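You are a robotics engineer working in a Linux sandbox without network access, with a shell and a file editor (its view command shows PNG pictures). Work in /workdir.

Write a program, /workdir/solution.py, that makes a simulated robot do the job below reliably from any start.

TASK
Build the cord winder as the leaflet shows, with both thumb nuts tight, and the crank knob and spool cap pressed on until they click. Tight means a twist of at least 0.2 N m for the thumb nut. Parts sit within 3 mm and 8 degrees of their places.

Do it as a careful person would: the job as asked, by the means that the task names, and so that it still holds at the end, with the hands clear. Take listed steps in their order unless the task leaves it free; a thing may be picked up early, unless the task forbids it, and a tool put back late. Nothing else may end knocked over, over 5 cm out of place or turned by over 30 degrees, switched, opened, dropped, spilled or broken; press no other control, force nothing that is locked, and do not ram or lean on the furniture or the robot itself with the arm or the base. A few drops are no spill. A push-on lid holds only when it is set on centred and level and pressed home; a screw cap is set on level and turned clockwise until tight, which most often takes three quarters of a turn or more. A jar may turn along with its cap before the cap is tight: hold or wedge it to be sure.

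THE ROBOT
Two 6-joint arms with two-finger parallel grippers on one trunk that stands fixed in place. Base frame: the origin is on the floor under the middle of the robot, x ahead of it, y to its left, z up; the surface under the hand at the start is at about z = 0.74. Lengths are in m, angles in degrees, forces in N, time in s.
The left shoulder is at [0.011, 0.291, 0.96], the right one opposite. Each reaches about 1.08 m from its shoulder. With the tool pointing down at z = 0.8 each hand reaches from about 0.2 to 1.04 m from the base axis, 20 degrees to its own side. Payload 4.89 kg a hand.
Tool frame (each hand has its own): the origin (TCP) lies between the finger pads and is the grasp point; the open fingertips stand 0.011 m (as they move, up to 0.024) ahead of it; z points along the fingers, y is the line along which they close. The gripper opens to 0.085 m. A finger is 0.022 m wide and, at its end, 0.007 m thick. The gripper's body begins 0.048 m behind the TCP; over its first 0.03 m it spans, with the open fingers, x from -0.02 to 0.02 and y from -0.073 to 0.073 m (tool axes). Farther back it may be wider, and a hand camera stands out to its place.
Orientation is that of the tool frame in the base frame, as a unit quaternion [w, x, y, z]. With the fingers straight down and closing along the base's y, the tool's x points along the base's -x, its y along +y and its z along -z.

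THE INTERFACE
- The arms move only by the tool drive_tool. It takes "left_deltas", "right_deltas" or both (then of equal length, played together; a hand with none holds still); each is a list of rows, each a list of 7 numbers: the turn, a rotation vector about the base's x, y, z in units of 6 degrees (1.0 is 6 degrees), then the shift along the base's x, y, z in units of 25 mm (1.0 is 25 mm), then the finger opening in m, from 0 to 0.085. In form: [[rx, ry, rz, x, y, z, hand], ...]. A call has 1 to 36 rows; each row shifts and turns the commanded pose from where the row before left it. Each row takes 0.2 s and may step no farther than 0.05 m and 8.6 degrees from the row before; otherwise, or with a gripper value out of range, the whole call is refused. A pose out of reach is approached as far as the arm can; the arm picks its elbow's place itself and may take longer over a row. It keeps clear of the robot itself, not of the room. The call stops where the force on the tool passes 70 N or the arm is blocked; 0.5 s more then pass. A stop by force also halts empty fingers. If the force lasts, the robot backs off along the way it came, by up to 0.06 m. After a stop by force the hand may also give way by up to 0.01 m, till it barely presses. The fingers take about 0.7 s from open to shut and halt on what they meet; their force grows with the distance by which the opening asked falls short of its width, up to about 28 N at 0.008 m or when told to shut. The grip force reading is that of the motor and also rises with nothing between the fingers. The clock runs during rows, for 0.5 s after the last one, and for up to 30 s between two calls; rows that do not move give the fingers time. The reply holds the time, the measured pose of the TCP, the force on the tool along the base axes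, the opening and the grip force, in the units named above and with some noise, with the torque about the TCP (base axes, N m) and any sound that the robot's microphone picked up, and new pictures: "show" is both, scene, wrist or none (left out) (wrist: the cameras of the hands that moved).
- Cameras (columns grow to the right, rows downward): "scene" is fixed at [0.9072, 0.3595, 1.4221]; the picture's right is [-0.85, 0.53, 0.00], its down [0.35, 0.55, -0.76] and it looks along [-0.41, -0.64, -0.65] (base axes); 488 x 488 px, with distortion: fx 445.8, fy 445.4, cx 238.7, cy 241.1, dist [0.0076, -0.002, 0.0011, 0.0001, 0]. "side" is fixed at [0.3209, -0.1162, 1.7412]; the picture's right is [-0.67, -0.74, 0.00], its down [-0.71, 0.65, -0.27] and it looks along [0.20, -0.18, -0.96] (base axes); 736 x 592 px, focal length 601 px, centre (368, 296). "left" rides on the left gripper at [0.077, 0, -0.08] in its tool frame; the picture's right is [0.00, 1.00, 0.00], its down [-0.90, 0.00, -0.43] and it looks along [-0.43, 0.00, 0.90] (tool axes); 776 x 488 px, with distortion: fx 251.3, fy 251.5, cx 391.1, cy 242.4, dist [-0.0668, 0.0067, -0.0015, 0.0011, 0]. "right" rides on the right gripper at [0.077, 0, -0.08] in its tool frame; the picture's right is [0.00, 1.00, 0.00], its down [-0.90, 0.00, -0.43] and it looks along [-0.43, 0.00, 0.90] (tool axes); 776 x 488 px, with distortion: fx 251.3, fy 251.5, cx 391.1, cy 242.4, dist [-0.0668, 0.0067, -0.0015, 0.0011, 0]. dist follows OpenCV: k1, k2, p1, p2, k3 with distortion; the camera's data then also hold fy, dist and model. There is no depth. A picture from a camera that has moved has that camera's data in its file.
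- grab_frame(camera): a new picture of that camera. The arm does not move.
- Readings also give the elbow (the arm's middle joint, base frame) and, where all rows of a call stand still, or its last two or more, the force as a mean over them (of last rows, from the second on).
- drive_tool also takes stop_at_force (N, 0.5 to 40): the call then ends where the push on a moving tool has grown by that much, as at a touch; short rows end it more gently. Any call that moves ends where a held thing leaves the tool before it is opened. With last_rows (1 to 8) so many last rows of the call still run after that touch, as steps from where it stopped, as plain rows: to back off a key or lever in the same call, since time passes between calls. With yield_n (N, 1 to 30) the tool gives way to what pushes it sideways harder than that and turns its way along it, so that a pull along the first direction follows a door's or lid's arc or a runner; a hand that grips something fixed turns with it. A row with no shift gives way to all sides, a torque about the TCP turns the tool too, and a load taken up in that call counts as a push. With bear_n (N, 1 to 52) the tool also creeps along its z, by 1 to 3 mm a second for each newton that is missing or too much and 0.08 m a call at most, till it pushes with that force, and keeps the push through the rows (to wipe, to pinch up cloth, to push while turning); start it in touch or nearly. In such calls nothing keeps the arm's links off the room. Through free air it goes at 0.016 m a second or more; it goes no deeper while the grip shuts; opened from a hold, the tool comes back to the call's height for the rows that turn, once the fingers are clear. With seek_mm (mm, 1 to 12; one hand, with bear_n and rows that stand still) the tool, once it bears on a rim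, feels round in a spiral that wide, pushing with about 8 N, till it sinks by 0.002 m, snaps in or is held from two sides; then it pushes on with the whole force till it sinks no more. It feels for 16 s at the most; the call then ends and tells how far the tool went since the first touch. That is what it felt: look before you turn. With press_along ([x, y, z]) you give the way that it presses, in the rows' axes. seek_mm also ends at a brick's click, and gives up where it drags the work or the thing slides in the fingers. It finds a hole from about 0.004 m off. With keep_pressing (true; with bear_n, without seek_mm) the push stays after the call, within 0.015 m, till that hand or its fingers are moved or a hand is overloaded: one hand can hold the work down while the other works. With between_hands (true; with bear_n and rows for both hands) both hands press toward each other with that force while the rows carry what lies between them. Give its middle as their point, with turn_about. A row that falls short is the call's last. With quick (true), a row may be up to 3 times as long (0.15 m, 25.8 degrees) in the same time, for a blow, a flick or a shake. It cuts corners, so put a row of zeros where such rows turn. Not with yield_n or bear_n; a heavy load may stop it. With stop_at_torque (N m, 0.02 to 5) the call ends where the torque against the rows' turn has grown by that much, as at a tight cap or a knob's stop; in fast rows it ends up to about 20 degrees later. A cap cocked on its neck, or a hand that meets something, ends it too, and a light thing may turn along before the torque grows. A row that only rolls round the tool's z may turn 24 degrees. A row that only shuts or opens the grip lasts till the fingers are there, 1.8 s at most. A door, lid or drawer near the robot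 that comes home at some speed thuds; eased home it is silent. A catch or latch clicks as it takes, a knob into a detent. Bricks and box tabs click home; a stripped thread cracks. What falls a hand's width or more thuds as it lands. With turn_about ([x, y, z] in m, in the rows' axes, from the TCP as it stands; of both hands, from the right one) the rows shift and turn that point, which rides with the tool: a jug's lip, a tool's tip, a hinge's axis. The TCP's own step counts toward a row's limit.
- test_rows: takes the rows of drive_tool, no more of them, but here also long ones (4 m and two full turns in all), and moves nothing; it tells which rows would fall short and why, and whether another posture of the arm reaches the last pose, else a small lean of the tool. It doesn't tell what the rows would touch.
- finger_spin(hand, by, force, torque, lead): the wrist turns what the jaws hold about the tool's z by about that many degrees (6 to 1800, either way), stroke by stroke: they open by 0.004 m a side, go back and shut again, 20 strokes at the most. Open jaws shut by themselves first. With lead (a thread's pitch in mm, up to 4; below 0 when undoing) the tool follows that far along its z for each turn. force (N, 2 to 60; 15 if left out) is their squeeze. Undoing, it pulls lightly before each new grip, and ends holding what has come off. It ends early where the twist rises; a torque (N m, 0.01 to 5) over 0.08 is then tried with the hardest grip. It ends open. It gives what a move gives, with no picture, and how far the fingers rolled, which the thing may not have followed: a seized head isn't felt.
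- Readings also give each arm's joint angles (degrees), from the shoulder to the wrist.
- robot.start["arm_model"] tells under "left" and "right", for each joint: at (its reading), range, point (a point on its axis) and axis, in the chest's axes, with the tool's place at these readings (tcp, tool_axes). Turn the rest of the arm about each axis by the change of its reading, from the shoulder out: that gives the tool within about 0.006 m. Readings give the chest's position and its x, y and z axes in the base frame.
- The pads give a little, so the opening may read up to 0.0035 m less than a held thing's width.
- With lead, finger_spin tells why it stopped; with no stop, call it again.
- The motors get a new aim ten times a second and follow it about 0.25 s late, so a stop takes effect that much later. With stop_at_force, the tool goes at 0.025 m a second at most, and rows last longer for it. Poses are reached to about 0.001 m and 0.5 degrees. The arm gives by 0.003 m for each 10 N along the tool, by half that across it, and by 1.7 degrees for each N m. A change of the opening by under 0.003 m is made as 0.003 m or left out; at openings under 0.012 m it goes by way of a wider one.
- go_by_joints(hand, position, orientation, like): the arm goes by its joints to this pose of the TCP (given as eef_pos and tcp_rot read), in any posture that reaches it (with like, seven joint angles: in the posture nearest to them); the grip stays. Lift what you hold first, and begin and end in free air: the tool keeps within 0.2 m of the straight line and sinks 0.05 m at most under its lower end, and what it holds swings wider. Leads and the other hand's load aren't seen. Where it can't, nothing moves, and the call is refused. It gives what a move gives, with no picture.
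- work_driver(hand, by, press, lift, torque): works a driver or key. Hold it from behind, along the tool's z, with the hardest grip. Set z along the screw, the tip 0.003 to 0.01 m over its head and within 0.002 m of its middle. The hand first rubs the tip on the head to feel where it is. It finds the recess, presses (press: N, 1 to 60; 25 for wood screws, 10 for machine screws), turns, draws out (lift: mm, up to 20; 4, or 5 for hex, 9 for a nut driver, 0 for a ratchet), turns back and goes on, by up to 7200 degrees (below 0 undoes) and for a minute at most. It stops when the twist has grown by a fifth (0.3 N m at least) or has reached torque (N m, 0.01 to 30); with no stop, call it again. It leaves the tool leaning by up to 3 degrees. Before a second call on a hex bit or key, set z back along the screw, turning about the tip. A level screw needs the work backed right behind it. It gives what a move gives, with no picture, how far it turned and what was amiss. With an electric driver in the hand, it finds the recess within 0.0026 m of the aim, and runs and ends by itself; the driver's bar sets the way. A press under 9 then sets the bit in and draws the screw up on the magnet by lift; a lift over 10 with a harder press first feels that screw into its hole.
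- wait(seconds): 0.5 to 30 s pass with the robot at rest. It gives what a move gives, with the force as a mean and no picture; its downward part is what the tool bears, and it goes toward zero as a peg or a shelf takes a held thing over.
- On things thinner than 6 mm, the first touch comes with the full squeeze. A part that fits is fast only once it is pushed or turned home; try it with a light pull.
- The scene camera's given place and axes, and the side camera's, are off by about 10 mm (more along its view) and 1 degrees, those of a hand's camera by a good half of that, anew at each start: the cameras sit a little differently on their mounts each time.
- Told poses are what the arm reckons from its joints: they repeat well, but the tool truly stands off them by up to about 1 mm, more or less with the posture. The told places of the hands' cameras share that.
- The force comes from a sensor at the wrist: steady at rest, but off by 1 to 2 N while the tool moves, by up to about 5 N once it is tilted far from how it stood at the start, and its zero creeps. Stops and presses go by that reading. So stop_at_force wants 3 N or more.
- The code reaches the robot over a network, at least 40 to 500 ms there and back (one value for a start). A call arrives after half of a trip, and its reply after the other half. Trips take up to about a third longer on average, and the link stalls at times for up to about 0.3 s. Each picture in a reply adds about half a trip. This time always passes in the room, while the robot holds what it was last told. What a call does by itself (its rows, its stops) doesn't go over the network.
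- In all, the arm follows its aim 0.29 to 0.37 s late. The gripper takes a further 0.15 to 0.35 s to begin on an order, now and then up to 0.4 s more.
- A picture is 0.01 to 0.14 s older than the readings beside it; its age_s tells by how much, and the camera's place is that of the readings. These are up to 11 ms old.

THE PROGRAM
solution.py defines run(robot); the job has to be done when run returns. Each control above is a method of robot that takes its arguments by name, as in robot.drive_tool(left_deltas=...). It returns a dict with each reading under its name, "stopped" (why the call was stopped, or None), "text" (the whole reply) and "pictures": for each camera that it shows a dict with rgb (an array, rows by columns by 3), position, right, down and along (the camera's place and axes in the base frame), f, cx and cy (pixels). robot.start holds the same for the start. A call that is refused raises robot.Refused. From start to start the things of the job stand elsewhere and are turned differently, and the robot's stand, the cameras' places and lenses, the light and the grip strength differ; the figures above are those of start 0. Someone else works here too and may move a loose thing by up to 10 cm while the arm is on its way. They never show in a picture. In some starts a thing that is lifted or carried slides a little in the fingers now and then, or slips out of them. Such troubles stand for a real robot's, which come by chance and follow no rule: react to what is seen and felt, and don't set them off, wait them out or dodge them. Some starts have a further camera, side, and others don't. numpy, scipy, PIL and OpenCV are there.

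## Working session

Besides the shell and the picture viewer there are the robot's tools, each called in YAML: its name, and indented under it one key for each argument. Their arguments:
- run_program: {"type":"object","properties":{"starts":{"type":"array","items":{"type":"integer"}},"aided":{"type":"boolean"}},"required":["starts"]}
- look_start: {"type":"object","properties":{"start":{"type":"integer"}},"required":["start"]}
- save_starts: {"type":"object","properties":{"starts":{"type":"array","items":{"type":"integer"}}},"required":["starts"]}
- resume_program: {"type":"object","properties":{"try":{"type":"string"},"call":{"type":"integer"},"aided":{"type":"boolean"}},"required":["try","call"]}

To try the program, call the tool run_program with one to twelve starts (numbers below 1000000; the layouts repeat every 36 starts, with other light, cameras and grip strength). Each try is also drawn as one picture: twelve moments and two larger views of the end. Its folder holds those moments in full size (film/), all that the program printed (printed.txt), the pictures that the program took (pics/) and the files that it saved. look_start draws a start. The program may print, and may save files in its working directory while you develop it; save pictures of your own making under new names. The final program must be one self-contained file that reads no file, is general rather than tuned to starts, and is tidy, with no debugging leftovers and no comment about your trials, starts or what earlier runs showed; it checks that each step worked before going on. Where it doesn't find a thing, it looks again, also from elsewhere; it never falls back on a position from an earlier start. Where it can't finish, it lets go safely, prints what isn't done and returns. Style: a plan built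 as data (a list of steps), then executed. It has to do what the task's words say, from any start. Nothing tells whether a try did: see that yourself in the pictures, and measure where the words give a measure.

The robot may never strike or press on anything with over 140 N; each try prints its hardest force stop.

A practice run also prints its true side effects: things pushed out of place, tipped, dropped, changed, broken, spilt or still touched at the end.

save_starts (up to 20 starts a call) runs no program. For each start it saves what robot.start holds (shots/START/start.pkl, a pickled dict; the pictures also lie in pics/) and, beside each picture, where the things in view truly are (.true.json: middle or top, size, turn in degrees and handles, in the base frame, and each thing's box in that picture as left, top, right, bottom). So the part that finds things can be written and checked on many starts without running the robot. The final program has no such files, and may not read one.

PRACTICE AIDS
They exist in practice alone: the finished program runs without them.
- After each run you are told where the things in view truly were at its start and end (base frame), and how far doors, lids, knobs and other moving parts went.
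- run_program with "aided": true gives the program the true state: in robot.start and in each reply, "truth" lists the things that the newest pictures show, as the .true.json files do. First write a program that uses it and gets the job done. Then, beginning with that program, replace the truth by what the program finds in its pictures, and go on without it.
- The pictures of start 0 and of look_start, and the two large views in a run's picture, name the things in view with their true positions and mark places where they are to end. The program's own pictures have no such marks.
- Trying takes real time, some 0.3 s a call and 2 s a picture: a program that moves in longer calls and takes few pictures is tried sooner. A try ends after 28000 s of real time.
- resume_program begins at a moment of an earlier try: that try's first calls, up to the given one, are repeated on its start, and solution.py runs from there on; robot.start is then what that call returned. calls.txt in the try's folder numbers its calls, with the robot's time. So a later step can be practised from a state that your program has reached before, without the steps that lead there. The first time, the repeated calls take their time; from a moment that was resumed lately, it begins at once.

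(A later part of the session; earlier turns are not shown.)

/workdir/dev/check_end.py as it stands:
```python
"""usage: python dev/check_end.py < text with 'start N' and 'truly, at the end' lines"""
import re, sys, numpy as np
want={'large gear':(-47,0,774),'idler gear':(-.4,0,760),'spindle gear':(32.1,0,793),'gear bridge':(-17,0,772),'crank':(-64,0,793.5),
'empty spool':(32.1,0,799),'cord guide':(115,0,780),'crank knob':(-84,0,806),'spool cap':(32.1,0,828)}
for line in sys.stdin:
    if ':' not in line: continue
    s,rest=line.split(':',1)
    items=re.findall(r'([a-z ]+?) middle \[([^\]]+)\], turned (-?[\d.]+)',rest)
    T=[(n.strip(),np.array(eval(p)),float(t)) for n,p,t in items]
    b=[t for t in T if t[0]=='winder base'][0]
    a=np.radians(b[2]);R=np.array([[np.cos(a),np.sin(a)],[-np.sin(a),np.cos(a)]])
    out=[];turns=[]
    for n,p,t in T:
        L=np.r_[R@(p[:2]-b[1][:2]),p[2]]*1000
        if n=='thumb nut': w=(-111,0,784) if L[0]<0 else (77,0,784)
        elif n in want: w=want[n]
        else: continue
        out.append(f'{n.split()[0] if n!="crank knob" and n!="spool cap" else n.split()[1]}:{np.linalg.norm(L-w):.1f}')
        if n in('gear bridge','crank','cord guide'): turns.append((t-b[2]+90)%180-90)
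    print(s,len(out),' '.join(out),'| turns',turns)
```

```bash
cd /workdir && cp solution.py bak/solution_040.py && python dev/check_end.py <<EOF
152: winder base middle [0.666, -0.33, 0.764], turned -78.0 degrees; large gear middle [0.657, -0.283, 0.774], turned 102.0 degrees; idler gear middle [0.666, -0.329, 0.76], turned -177.0 degrees; spindle gear middle [0.673, -0.361, 0.793], turned 102.0 degrees; gear bridge middle [0.663, -0.313, 0.772], turned -78.0 degrees; crank middle [0.654, -0.267, 0.794], turned 101.0 degrees; empty spool middle [0.673, -0.361, 0.799], turned 162.0 degrees; cord guide middle [0.69, -0.442, 0.78], turned 102.0 degrees; thumb nut middle [0.644, -0.221, 0.784], turned -91.0 degrees; thumb nut middle [0.682, -0.405, 0.784], turned 16.0 degrees; crank knob middle [0.65, -0.247, 0.806], turned 20.0 degrees; spool cap middle [0.673, -0.361, 0.828], turned 28.0 degrees
153: winder base middle [0.624, -0.356, 0.764], turned -101.0 degrees; large gear middle [0.634, -0.309, 0.774], turned -44.0 degrees; idler gear middle [0.625, -0.356, 0.76], turned -39.0 degrees; spindle gear middle [0.618, -0.387, 0.793], turned -164.0 degrees; gear bridge middle [0.627, -0.338, 0.772], turned -101.0 degrees; crank middle [0.637, -0.293, 0.794], turned 78.0 degrees; empty spool middle [0.618, -0.387, 0.799], turned -164.0 degrees; cord guide middle [0.601, -0.468, 0.78], turned 77.0 degrees; thumb nut middle [0.609, -0.431, 0.784], turned -97.0 degrees; thumb nut middle [0.646, -0.247, 0.784], turned 70.0 degrees; crank knob middle [0.641, -0.273, 0.806], turned 166.0 degrees; spool cap middle [0.618, -0.387, 0.828], turned 64.0 degrees
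154: winder base middle [0.69, -0.22, 0.764], turned -90.0 degrees; large gear middle [0.69, -0.173, 0.774], turned -91.0 degrees; idler gear middle [0.689, -0.22, 0.76], turned -26.0 degrees; spindle gear middle [0.69, -0.252, 0.793], turned -149.0 degrees; gear bridge middle [0.69, -0.203, 0.772], turned -90.0 degrees; crank middle [0.69, -0.156, 0.793], turned 88.0 degrees; empty spool middle [0.69, -0.252, 0.799], turned 33.0 degrees; cord guide middle [0.689, -0.335, 0.78], turned 89.0 degrees; thumb nut middle [0.689, -0.297, 0.784], turned -52.0 degrees; thumb nut middle [0.69, -0.109, 0.784], turned -126.0 degrees; crank knob middle [0.691, -0.136, 0.806], turned 125.0 degrees; spool cap middle [0.69, -0.252, 0.828], turned 123.0 degrees
155: winder base middle [0.76, -0.305, 0.764], turned -108.0 degrees; large gear middle [0.774, -0.261, 0.774], turned -109.0 degrees; idler gear middle [0.76, -0.305, 0.76], turned 99.0 degrees; spindle gear middle [0.75, -0.336, 0.793], turned 71.0 degrees; gear bridge middle [0.764, -0.289, 0.772], turned -108.0 degrees; crank middle [0.78, -0.244, 0.793], turned 71.0 degrees; empty spool middle [0.749, -0.336, 0.799], turned -49.0 degrees; cord guide middle [0.724, -0.414, 0.78], turned 71.0 degrees; thumb nut middle [0.795, -0.2, 0.784], turned -150.0 degrees; thumb nut middle [0.736, -0.378, 0.784], turned 75.0 degrees; crank knob middle [0.786, -0.225, 0.806], turned -62.0 degrees; spool cap middle [0.75, -0.336, 0.828], turned 152.0 degrees
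156: winder base middle [0.701, -0.225, 0.764], turned -84.0 degrees; large gear middle [0.696, -0.179, 0.774], turned 153.0 degrees; idler gear middle [0.701, -0.225, 0.76], turned -92.0 degrees; spindle gear middle [0.705, -0.257, 0.793], turned 95.0 degrees; gear bridge middle [0.699, -0.208, 0.772], turned -84.0 degrees; crank middle [0.694, -0.162, 0.794], turned 96.0 degrees; empty spool middle [0.705, -0.257, 0.799], turned 92.0 degrees; cord guide middle [0.714, -0.339, 0.78], turned -85.0 degrees; thumb nut middle [0.71, -0.302, 0.784], turned -87.0 degrees; thumb nut middle [0.689, -0.115, 0.784], turned -6.0 degrees; crank knob middle [0.692, -0.142, 0.806], turned 153.0 degrees; spool cap middle [0.705, -0.257, 0.828], turned -163.0 degrees
157: winder base middle [0.75, -0.201, 0.764], turned -87.0 degrees; large gear middle [0.748, -0.155, 0.774], turned -30.0 degrees; idler gear middle [0.751, -0.201, 0.76], turned 66.0 degrees; spindle gear middle [0.752, -0.234, 0.793], turned -25.0 degrees; gear bridge middle [0.75, -0.184, 0.772], turned -87.0 degrees; crank middle [0.748, -0.138, 0.794], turned 91.0 degrees; empty spool middle [0.753, -0.234, 0.799], turned -25.0 degrees; cord guide middle [0.756, -0.316, 0.78], turned -89.0 degrees; thumb nut middle [0.745, -0.09, 0.784], turned -136.0 degrees; thumb nut middle [0.754, -0.278, 0.784], turned 67.0 degrees; crank knob middle [0.748, -0.118, 0.806], turned 119.0 degrees; spool cap middle [0.752, -0.234, 0.828], turned 160.0 degrees
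EOF
for s in 152 153 154 155 156 157; do echo == $s; grep -c -i snap runs/040_start$s/calls.txt; done; head -5 runs/040_start152/calls.txt
```

```text
152 11 large:1.3 idler:0.6 spindle:0.5 gear:0.7 crank:1.5 empty:0.5 cord:0.5 thumb:1.2 thumb:0.3 knob:1.7 cap:0.5 | turns [0.0, -1.0, 0.0]
153 11 large:1.3 idler:1.0 spindle:0.5 gear:1.3 crank:0.9 empty:0.5 cord:1.4 thumb:0.7 thumb:0.8 knob:1.1 cap:0.5 | turns [0.0, -1.0, -2.0]
154 11 large:0.0 idler:1.1 spindle:0.1 gear:0.0 crank:0.5 empty:0.1 cord:1.0 thumb:1.0 thumb:0.0 knob:1.0 cap:0.1 | turns [0.0, -2.0, -1.0]
155 11 large:0.9 idler:0.4 spindle:0.5 gear:1.3 crank:0.6 empty:1.2 cord:0.6 thumb:0.9 thumb:0.3 knob:0.1 cap:0.5 | turns [0.0, -1.0, -1.0]
156 11 large:0.7 idler:0.4 spindle:0.6 gear:0.2 crank:0.9 empty:0.6 cord:1.0 thumb:1.0 thumb:0.6 knob:0.6 cap:0.6 | turns [0.0, 0.0, -1.0]
157 11 large:1.0 idler:1.1 spindle:1.0 gear:0.9 crank:1.7 empty:1.6 cord:0.2 thumb:0.8 thumb:0.1 knob:2.6 cap:1.0 | turns [0.0, -2.0, -2.0]
== 152
0
== 153
0
== 154
0
== 155
0
== 156
0
== 157
0
1 2.2 s drive_tool
2 3.3 s drive_tool
3 5.5 s drive_tool
4 7.8 s drive_tool
5 10.4 s drive_tool
```

View /workdir/runs/040_start154/film.png

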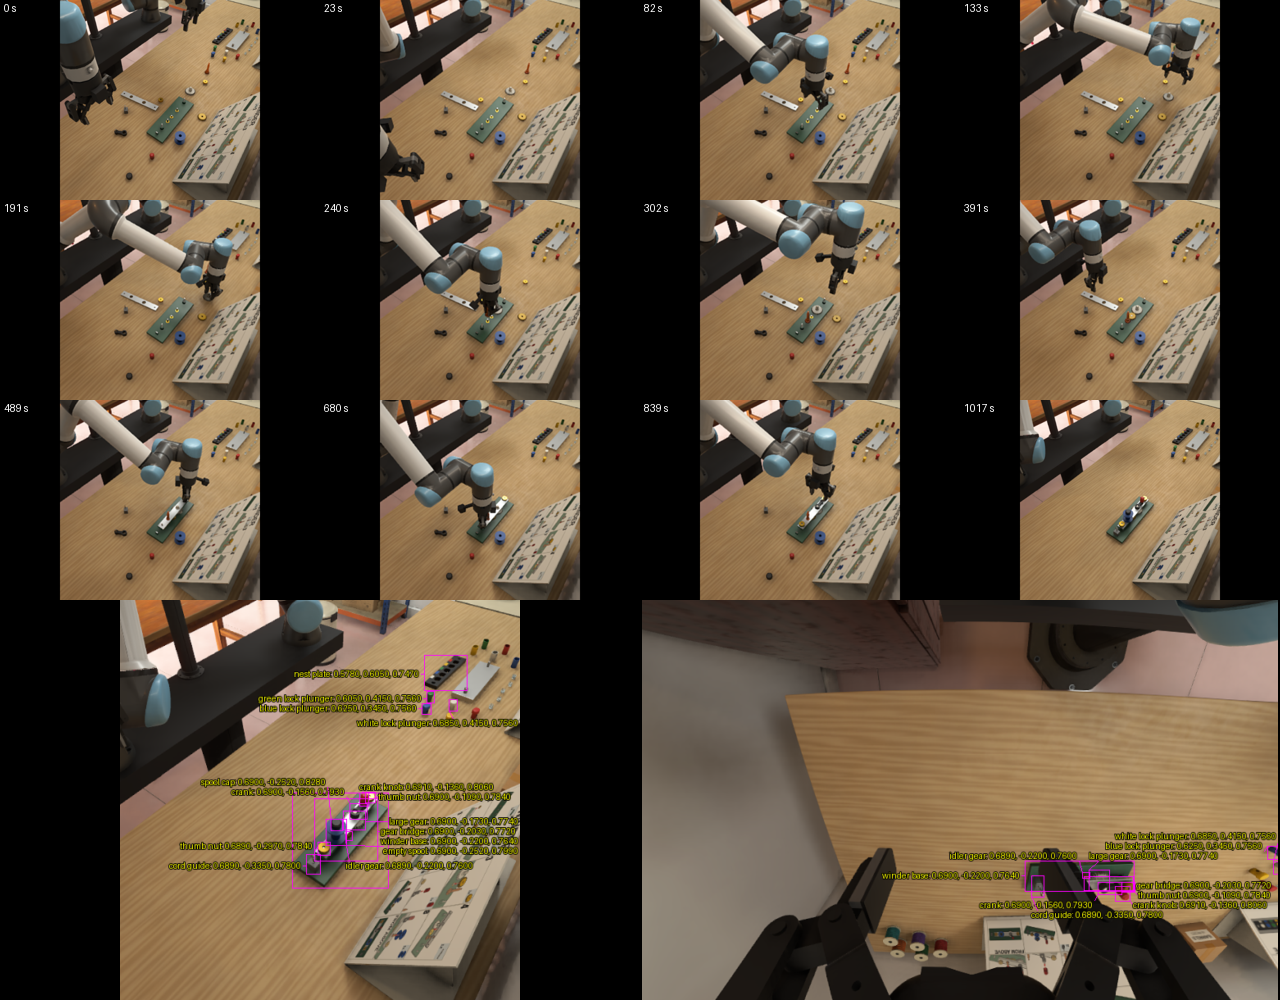

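run_program:
  starts: [158,159,160,161,162,163]

```text
start 158: the program ran to its end; ended at 1064 s after 324 calls; force stops 0; side effects: none; picture: runs/041_start158/film.png
truly, at the start (base frame, m): winder base middle [0.685, -0.313, 0.764], turned 177.0 degrees; large gear middle [0.618, -0.126, 0.758], turned 76.0 degrees; idler gear middle [0.641, -0.043, 0.745], turned -144.0 degrees; spindle gear middle [0.832, 0.086, 0.778], turned -176.0 degrees; gear bridge middle [0.665, -0.503, 0.745], turned 9.0 degrees; crank middle [0.609, -0.579, 0.755], turned 9.0 degrees; empty spool middle [0.822, -0.425, 0.76], turned 104.0 degrees; cord guide middle [0.667, -0.721, 0.766], turned -6.0 degrees; thumb nut middle [0.701, -0.189, 0.747], turned 43.0 degrees; thumb nut middle [0.773, 0.118, 0.747], turned 173.0 degrees; crank knob middle [0.784, -0.658, 0.754], turned -55.0 degrees; spool cap middle [0.601, -0.404, 0.747], turned -48.0 degrees; blue lock plunger middle [0.675, 0.245, 0.756], turned -108.0 degrees; green lock plunger middle [0.655, 0.315, 0.756], turned -84.0 degrees; yellow lock plunger middle [0.755, 0.24, 0.756], turned -75.0 degrees; white lock plunger middle [0.735, 0.315, 0.756], turned -80.0 degrees
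truly, at the end (base frame, m): winder base middle [0.685, -0.313, 0.764], turned 177.0 degrees; large gear middle [0.732, -0.315, 0.774], turned 47.0 degrees; idler gear middle [0.685, -0.314, 0.76], turned 127.0 degrees; spindle gear middle [0.652, -0.311, 0.793], turned 179.0 degrees; gear bridge middle [0.701, -0.314, 0.772], turned 177.0 degrees; crank middle [0.749, -0.318, 0.794], turned -9.0 degrees; empty spool middle [0.652, -0.311, 0.799], turned 118.0 degrees; cord guide middle [0.569, -0.307, 0.78], turned -2.0 degrees; thumb nut middle [0.795, -0.319, 0.784], turned 54.0 degrees; thumb nut middle [0.608, -0.309, 0.784], turned 90.0 degrees; crank knob middle [0.769, -0.321, 0.806], turned -64.0 degrees; spool cap middle [0.652, -0.311, 0.828], turned -34.0 degrees; nest plate middle [0.628, 0.505, 0.747], turned -92.0 degrees
Setback: the thumb nut is not where it was.
Setback: the cord guide slipped from the fingers.
The cord winder is built.

start 159: the program ran to its end; ended at 1088 s after 355 calls; force stops 0; side effects: none; picture: runs/041_start159/film.png
truly, at the start (base frame, m): winder base middle [0.772, -0.336, 0.764], turned -89.0 degrees; large gear middle [0.706, -0.007, 0.758], turned 170.0 degrees; idler gear middle [0.828, -0.037, 0.745], turned -85.0 degrees; spindle gear middle [0.864, -0.308, 0.778], turned -134.0 degrees; gear bridge middle [0.625, -0.265, 0.745], turned -101.0 degrees; crank middle [0.653, -0.571, 0.755], turned -147.0 degrees; empty spool middle [0.763, -0.564, 0.76], turned -12.0 degrees; cord guide middle [0.862, -0.586, 0.766], turned -49.0 degrees; thumb nut middle [0.847, 0.07, 0.747], turned -128.0 degrees; thumb nut middle [0.624, -0.078, 0.747], turned 55.0 degrees; crank knob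 middle [0.816, -0.676, 0.754], turned 69.0 degrees; spool cap middle [0.567, -0.649, 0.747], turned -24.0 degrees; blue lock plunger middle [0.725, 0.245, 0.756], turned -108.0 degrees
truly, at the end (base frame, m): winder base middle [0.771, -0.336, 0.764], turned -90.0 degrees; large gear middle [0.771, -0.289, 0.774], turned -90.0 degrees; idler gear middle [0.772, -0.336, 0.76], turned -99.0 degrees; spindle gear middle [0.772, -0.369, 0.793], turned -89.0 degrees; gear bridge middle [0.771, -0.32, 0.772], turned -90.0 degrees; crank middle [0.771, -0.272, 0.794], turned 90.0 degrees; empty spool middle [0.772, -0.368, 0.799], turned -27.0 degrees; cord guide middle [0.772, -0.452, 0.78], turned -90.0 degrees; thumb nut middle [0.772, -0.413, 0.784], turned -68.0 degrees; thumb nut middle [0.771, -0.225, 0.784], turned 110.0 degrees; crank knob middle [0.771, -0.252, 0.806], turned 95.0 degrees; spool cap middle [0.772, -0.369, 0.828], turned 14.0 degrees; nest plate middle [0.678, 0.505, 0.747], turned -92.0 degrees
Setback: the cord guide slipped from the fingers.
Setback: the cord guide is not where it was.
The cord winder is built.

start 160: the program ran to its end; ended at 899 s after 301 calls; force stops 0; side effects: none; picture: runs/041_start160/film.png
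truly, at the start (base frame, m): winder base middle [0.761, -0.245, 0.764], turned -89.0 degrees; large gear middle [0.596, -0.185, 0.758], turned 165.0 degrees; idler gear middle [0.794, 0.047, 0.745], turned 170.0 degrees; spindle gear middle [0.856, -0.163, 0.778], turned -73.0 degrees; gear bridge middle [0.504, -0.021, 0.745], turned 90.0 degrees; crank middle [0.575, -0.452, 0.755], turned -98.0 degrees; empty spool middle [0.713, -0.489, 0.76], turned -44.0 degrees; cord guide middle [0.622, -0.448, 0.766], turned 14.0 degrees; thumb nut middle [0.714, -0.05, 0.747], turned 12.0 degrees; thumb nut middle [0.735, 0.098, 0.747], turned -100.0 degrees; crank knob middle [0.816, -0.481, 0.754], turned -121.0 degrees; spool cap middle [0.802, -0.556, 0.747], turned 71.0 degrees; blue lock plunger middle [0.675, 0.345, 0.756], turned -108.0 degrees; yellow lock plunger middle [0.755, 0.34, 0.756], turned -75.0 degrees; green lock plunger middle [0.655, 0.415, 0.756], turned -84.0 degrees
truly, at the end (base frame, m): winder base middle [0.761, -0.245, 0.764], turned -89.0 degrees; large gear middle [0.761, -0.198, 0.774], turned -89.0 degrees; idler gear middle [0.762, -0.244, 0.76], turned -170.0 degrees; spindle gear middle [0.762, -0.277, 0.793], turned -90.0 degrees; gear bridge middle [0.761, -0.228, 0.772], turned -89.0 degrees; crank middle [0.761, -0.181, 0.794], turned 90.0 degrees; empty spool middle [0.762, -0.276, 0.799], turned -90.0 degrees; cord guide middle [0.763, -0.36, 0.78], turned 90.0 degrees; thumb nut middle [0.759, -0.134, 0.784], turned 54.0 degrees; thumb nut middle [0.762, -0.322, 0.784], turned -84.0 degrees; crank knob middle [0.761, -0.16, 0.806], turned -96.0 degrees; spool cap middle [0.762, -0.277, 0.828], turned 99.0 degrees;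 nest plate middle [0.628, 0.605, 0.747], turned -92.0 degrees; green lock plunger middle [0.655, 0.415, 0.756], turned -84.0 degrees
Setback: the bridge is not where it was.
The cord winder is built.

start 161: the program ran to its end; ended at 948 s after 301 calls; force stops 0; side effects: none; picture: runs/041_start161/film.png
truly, at the start (base frame, m): winder base middle [0.763, -0.334, 0.764], turned 102.0 degrees; large gear middle [0.526, -0.005, 0.758], turned -169.0 degrees; idler gear middle [0.799, 0.14, 0.745], turned 65.0 degrees; spindle gear middle [0.583, -0.244, 0.778], turned -43.0 degrees; gear bridge middle [0.502, -0.413, 0.745], turned 92.0 degrees; crank middle [0.736, -0.099, 0.755], turned 9.0 degrees; empty spool middle [0.646, -0.657, 0.76], turned -36.0 degrees; cord guide middle [0.747, -0.576, 0.766], turned 159.0 degrees; thumb nut middle [0.665, -0.089, 0.747], turned 94.0 degrees; thumb nut middle [0.764, -0.024, 0.747], turned -28.0 degrees; crank knob middle [0.648, -0.385, 0.754], turned -84.0 degrees; spool cap middle [0.717, -0.519, 0.747], turned 79.0 degrees
truly, at the end (base frame, m): winder base middle [0.763, -0.334, 0.764], turned 102.0 degrees; large gear middle [0.773, -0.38, 0.774], turned 103.0 degrees; idler gear middle [0.763, -0.334, 0.76], turned 59.0 degrees; spindle gear middle [0.756, -0.302, 0.793], turned -77.0 degrees; gear bridge middle [0.767, -0.351, 0.772], turned 103.0 degrees; crank middle [0.777, -0.396, 0.794], turned -77.0 degrees; empty spool middle [0.756, -0.302, 0.799], turned -17.0 degrees; cord guide middle [0.738, -0.221, 0.78], turned 103.0 degrees; thumb nut middle [0.786, -0.443, 0.784], turned -109.0 degrees; thumb nut middle [0.746, -0.259, 0.784], turned 20.0 degrees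; crank knob middle [0.782, -0.416, 0.806], turned -85.0 degrees; spool cap middle [0.756, -0.302, 0.828], turned 108.0 degrees; nest plate middle [0.628, 0.555, 0.747], turned -92.0 degrees; green lock plunger middle [0.655, 0.365, 0.756], turned -84.0 degrees
Setback: the idler gear is not where it was.
The cord winder is built.

start 162: the program ran to its end; ended at 820 s after 290 calls; force stops 0; side effects: none; picture: runs/041_start162/film.png
truly, at the start (base frame, m): winder base middle [0.802, -0.2, 0.764], turned -89.0 degrees; large gear middle [0.676, -0.352, 0.758], turned -42.0 degrees; idler gear middle [0.81, 0.01, 0.745], turned 85.0 degrees; spindle gear middle [0.891, -0.185, 0.778], turned -153.0 degrees; gear bridge middle [0.597, -0.162, 0.745], turned -140.0 degrees; crank middle [0.821, -0.537, 0.755], turned 43.0 degrees; empty spool middle [0.62, -0.568, 0.76], turned 123.0 degrees; cord guide middle [0.865, -0.446, 0.766], turned -96.0 degrees; thumb nut middle [0.839, 0.178, 0.747], turned 35.0 degrees; thumb nut middle [0.953, 0.112, 0.747], turned 100.0 degrees; crank knob middle [0.66, -0.507, 0.754], turned -82.0 degrees; spool cap middle [0.648, -0.432, 0.747], turned -151.0 degrees; blue lock plunger middle [0.725, 0.345, 0.756], turned -108.0 degrees
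truly, at the end (base frame, m): winder base middle [0.802, -0.2, 0.764], turned -89.0 degrees; large gear middle [0.801, -0.153, 0.774], turned 32.0 degrees; idler gear middle [0.803, -0.199, 0.76], turned 108.0 degrees; spindle gear middle [0.803, -0.232, 0.793], turned -165.0 degrees; gear bridge middle [0.802, -0.183, 0.772], turned -89.0 degrees; crank middle [0.801, -0.136, 0.794], turned 91.0 degrees; empty spool middle [0.803, -0.232, 0.799], turned -165.0 degrees; cord guide middle [0.803, -0.315, 0.78], turned -90.0 degrees; thumb nut middle [0.801, -0.089, 0.784], turned 99.0 degrees; thumb nut middle [0.803, -0.277, 0.784], turned 142.0 degrees; crank knob middle [0.801, -0.116, 0.806], turned -87.0 degrees; spool cap middle [0.803, -0.232, 0.828], turned -146.0 degrees; nest plate middle [0.678, 0.605, 0.747], turned -92.0 degrees
The cord winder is built.

start 163: the program ran to its end; ended at 1395 s after 437 calls; force stops 0; side effects: none; picture: runs/041_start163/film.png
truly, at the start (base frame, m): winder base middle [0.839, -0.279, 0.764], turned -88.0 degrees; large gear middle [0.715, -0.024, 0.758], turned -135.0 degrees; idler gear middle [0.833, 0.022, 0.745], turned 122.0 degrees; spindle gear middle [0.819, -0.099, 0.778], turned -89.0 degrees; gear bridge middle [0.689, -0.257, 0.745], turned 97.0 degrees; crank middle [0.614, -0.352, 0.755], turned 22.0 degrees; empty spool middle [0.707, -0.516, 0.76], turned 80.0 degrees; cord guide middle [0.931, -0.271, 0.766], turned -115.0 degrees; thumb nut middle [0.955, 0.056, 0.747], turned -169.0 degrees; thumb nut middle [0.93, -0.139, 0.747], turned -49.0 degrees; crank knob middle [0.622, -0.478, 0.754], turned 68.0 degrees; spool cap middle [0.85, -0.634, 0.747],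 turned 154.0 degrees; blue lock plunger middle [0.775, 0.295, 0.756], turned -108.0 degrees; yellow lock plunger middle [0.855, 0.29, 0.756], turned -75.0 degrees; green lock plunger middle [0.755, 0.365, 0.756], turned -84.0 degrees
truly, at the end (base frame, m): winder base middle [0.838, -0.28, 0.764], turned -88.0 degrees; large gear middle [0.837, -0.233, 0.774], turned -88.0 degrees; idler gear middle [0.838, -0.28, 0.76], turned 119.0 degrees; spindle gear middle [0.839, -0.312, 0.793], turned -88.0 degrees; gear bridge middle [0.837, -0.263, 0.772], turned -88.0 degrees; crank middle [0.837, -0.216, 0.794], turned 92.0 degrees; empty spool middle [0.839, -0.312, 0.799], turned 92.0 degrees; cord guide middle [0.842, -0.394, 0.78], turned -88.0 degrees; thumb nut middle [0.841, -0.357, 0.784], turned 15.0 degrees; thumb nut middle [0.835, -0.169, 0.784], turned -3.0 degrees; crank knob middle [0.836, -0.196, 0.806], turned 101.0 degrees; spool cap middle [0.839, -0.312, 0.828], turned 63.0 degrees
Setback: the bridge has slid in the fingers.
Setback: the thumb nut slipped from the fingers.
Setback: the thumb nut slipped from the fingers.
Setback: the fingers did not close on the thumb nut as they should.
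Setback: the spool cap slipped from the fingers.
The cord winder is built.
```

```bash
cd /workdir && cmp solution.py bak/solution_040.py && python dev/check_end.py <<EOF
158: winder base middle [0.685, -0.313, 0.764], turned 177.0 degrees; large gear middle [0.732, -0.315, 0.774], turned 47.0 degrees; idler gear middle [0.685, -0.314, 0.76], turned 127.0 degrees; spindle gear middle [0.652, -0.311, 0.793], turned 179.0 degrees; gear bridge middle [0.701, -0.314, 0.772], turned 177.0 degrees; crank middle [0.749, -0.318, 0.794], turned -9.0 degrees; empty spool middle [0.652, -0.311, 0.799], turned 118.0 degrees; cord guide middle [0.569, -0.307, 0.78], turned -2.0 degrees; thumb nut middle [0.795, -0.319, 0.784], turned 54.0 degrees; thumb nut middle [0.608, -0.309, 0.784], turned 90.0 degrees; crank knob middle [0.769, -0.321, 0.806], turned -64.0 degrees; spool cap middle [0.652, -0.311, 0.828], turned -34.0 degrees
159: winder base middle [0.771, -0.336, 0.764], turned -90.0 degrees; large gear middle [0.771, -0.289, 0.774], turned -90.0 degrees; idler gear middle [0.772, -0.336, 0.76], turned -99.0 degrees; spindle gear middle [0.772, -0.369, 0.793], turned -89.0 degrees; gear bridge middle [0.771, -0.32, 0.772], turned -90.0 degrees; crank middle [0.771, -0.272, 0.794], turned 90.0 degrees; empty spool middle [0.772, -0.368, 0.799], turned -27.0 degrees; cord guide middle [0.772, -0.452, 0.78], turned -90.0 degrees; thumb nut middle [0.772, -0.413, 0.784], turned -68.0 degrees; thumb nut middle [0.771, -0.225, 0.784], turned 110.0 degrees; crank knob middle [0.771, -0.252, 0.806], turned 95.0 degrees; spool cap middle [0.772, -0.369, 0.828], turned 14.0 degrees
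160: winder base middle [0.761, -0.245, 0.764], turned -89.0 degrees; large gear middle [0.761, -0.198, 0.774], turned -89.0 degrees; idler gear middle [0.762, -0.244, 0.76], turned -170.0 degrees; spindle gear middle [0.762, -0.277, 0.793], turned -90.0 degrees; gear bridge middle [0.761, -0.228, 0.772], turned -89.0 degrees; crank middle [0.761, -0.181, 0.794], turned 90.0 degrees; empty spool middle [0.762, -0.276, 0.799], turned -90.0 degrees; cord guide middle [0.763, -0.36, 0.78], turned 90.0 degrees; thumb nut middle [0.759, -0.134, 0.784], turned 54.0 degrees; thumb nut middle [0.762, -0.322, 0.784], turned -84.0 degrees; crank knob middle [0.761, -0.16, 0.806], turned -96.0 degrees; spool cap middle [0.762, -0.277, 0.828], turned 99.0 degrees
161: winder base middle [0.763, -0.334, 0.764], turned 102.0 degrees; large gear middle [0.773, -0.38, 0.774], turned 103.0 degrees; idler gear middle [0.763, -0.334, 0.76], turned 59.0 degrees; spindle gear middle [0.756, -0.302, 0.793], turned -77.0 degrees; gear bridge middle [0.767, -0.351, 0.772], turned 103.0 degrees; crank middle [0.777, -0.396, 0.794], turned -77.0 degrees; empty spool middle [0.756, -0.302, 0.799], turned -17.0 degrees; cord guide middle [0.738, -0.221, 0.78], turned 103.0 degrees; thumb nut middle [0.786, -0.443, 0.784], turned -109.0 degrees; thumb nut middle [0.746, -0.259, 0.784], turned 20.0 degrees; crank knob middle [0.782, -0.416, 0.806], turned -85.0 degrees; spool cap middle [0.756, -0.302, 0.828], turned 108.0 degrees
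162: winder base middle [0.802, -0.2, 0.764], turned -89.0 degrees; large gear middle [0.801, -0.153, 0.774], turned 32.0 degrees; idler gear middle [0.803, -0.199, 0.76], turned 108.0 degrees; spindle gear middle [0.803, -0.232, 0.793], turned -165.0 degrees; gear bridge middle [0.802, -0.183, 0.772], turned -89.0 degrees; crank middle [0.801, -0.136, 0.794], turned 91.0 degrees; empty spool middle [0.803, -0.232, 0.799], turned -165.0 degrees; cord guide middle [0.803, -0.315, 0.78], turned -90.0 degrees; thumb nut middle [0.801, -0.089, 0.784], turned 99.0 degrees; thumb nut middle [0.803, -0.277, 0.784], turned 142.0 degrees; crank knob middle [0.801, -0.116, 0.806], turned -87.0 degrees; spool cap middle [0.803, -0.232, 0.828], turned -146.0 degrees
163: winder base middle [0.838, -0.28, 0.764], turned -88.0 degrees; large gear middle [0.837, -0.233, 0.774], turned -88.0 degrees; idler gear middle [0.838, -0.28, 0.76], turned 119.0 degrees; spindle gear middle [0.839, -0.312, 0.793], turned -88.0 degrees; gear bridge middle [0.837, -0.263, 0.772], turned -88.0 degrees; crank middle [0.837, -0.216, 0.794], turned 92.0 degrees; empty spool middle [0.839, -0.312, 0.799], turned 92.0 degrees; cord guide middle [0.842, -0.394, 0.78], turned -88.0 degrees; thumb nut middle [0.841, -0.357, 0.784], turned 15.0 degrees; thumb nut middle [0.835, -0.169, 0.784], turned -3.0 degrees; crank knob middle [0.836, -0.196, 0.806], turned 101.0 degrees; spool cap middle [0.839, -0.312, 0.828], turned 63.0 degrees
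EOF
ls start0 start0/pics; ls /workdir /workdir/dev
```

```text
158 11 large:0.5 idler:1.1 spindle:1.0 gear:1.0 crank:1.7 empty:1.0 cord:1.2 thumb:0.9 thumb:0.1 knob:3.6 cap:1.0 | turns [0.0, -6.0, 1.0]
159 11 large:0.0 idler:1.1 spindle:1.3 gear:1.0 crank:0.5 empty:1.0 cord:1.4 thumb:1.0 thumb:0.0 knob:0.0 cap:1.3 | turns [0.0, 0.0, 0.0]
160 11 large:0.8 idler:1.2 spindle:0.4 gear:0.3 crank:1.2 empty:1.2 cord:0.0 thumb:0.1 thumb:0.3 knob:1.8 cap:0.4 | turns [0.0, -1.0, -1.0]
161 11 large:0.2 idler:0.4 spindle:0.7 gear:0.6 crank:1.0 empty:0.7 cord:1.2 thumb:0.4 thumb:1.0 knob:1.5 cap:0.7 | turns [1.0, 1.0, 1.0]
162 11 large:0.2 idler:1.2 spindle:0.4 gear:0.3 crank:0.5 empty:0.4 cord:1.0 thumb:0.9 thumb:0.3 knob:0.5 cap:0.4 | turns [0.0, 0.0, -1.0]
163 11 large:0.6 idler:0.4 spindle:0.1 gear:0.4 crank:1.3 empty:0.1 cord:0.9 thumb:0.3 thumb:0.9 knob:0.9 cap:0.1 | turns [0.0, 0.0, 0.0]
start0:
pics

start0/pics:
000_left.json
000_left.png
000_right.json
000_right.png
000_scene.json
000_scene.png
000_side.json
000_side.png
/workdir:
bak
build.sh
dev
pics
runs
shots
solution.py
src
start0
t.png
truth_tab.py

/workdir/dev:
base.pkl
base2.pkl
cap130.py
check028.py
check_end.py
data.py
dr.sh
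drop_fits.py
drop_fits0.pkl
drop_fits1.pkl
drops.py
ex.py
exp1.py
exp2.py
exp3.py
exp4.py
exp5.py
exp6.py
exp7.py
exp_common.py
explore1.py
explore2.py
explore3.py
held.py
heldviews.py
hunt.sh
labelled.py
labels.pkl
lg.sh
lib.py
like.pkl
like.py
like2.pkl
like2.py
logs.py
measure.py
measure2.py
measure_guide.py
nut_stats.py
off.py
plan_a.log
plan_b.log
plan_new.log
plan_old.log
r130.py
reach.py
sm.py
sub.py
survey.py
sv
sv_an.py
sv_collect.py
t_base.py
t_calib.py
t_col.py
t_find.py
t_hunt.py
t_plan.py
t_plan2.py
t_recog.py
t_slide.py
t_survey.py
tab.py
tools_of.py
wrap.py
x_133.py
x_drop.py
x_drop25.py
x_here.py
x_likeness.py
x_look.py
x_seek.py
x_stop.py
x_tight.py
yaws.py
```

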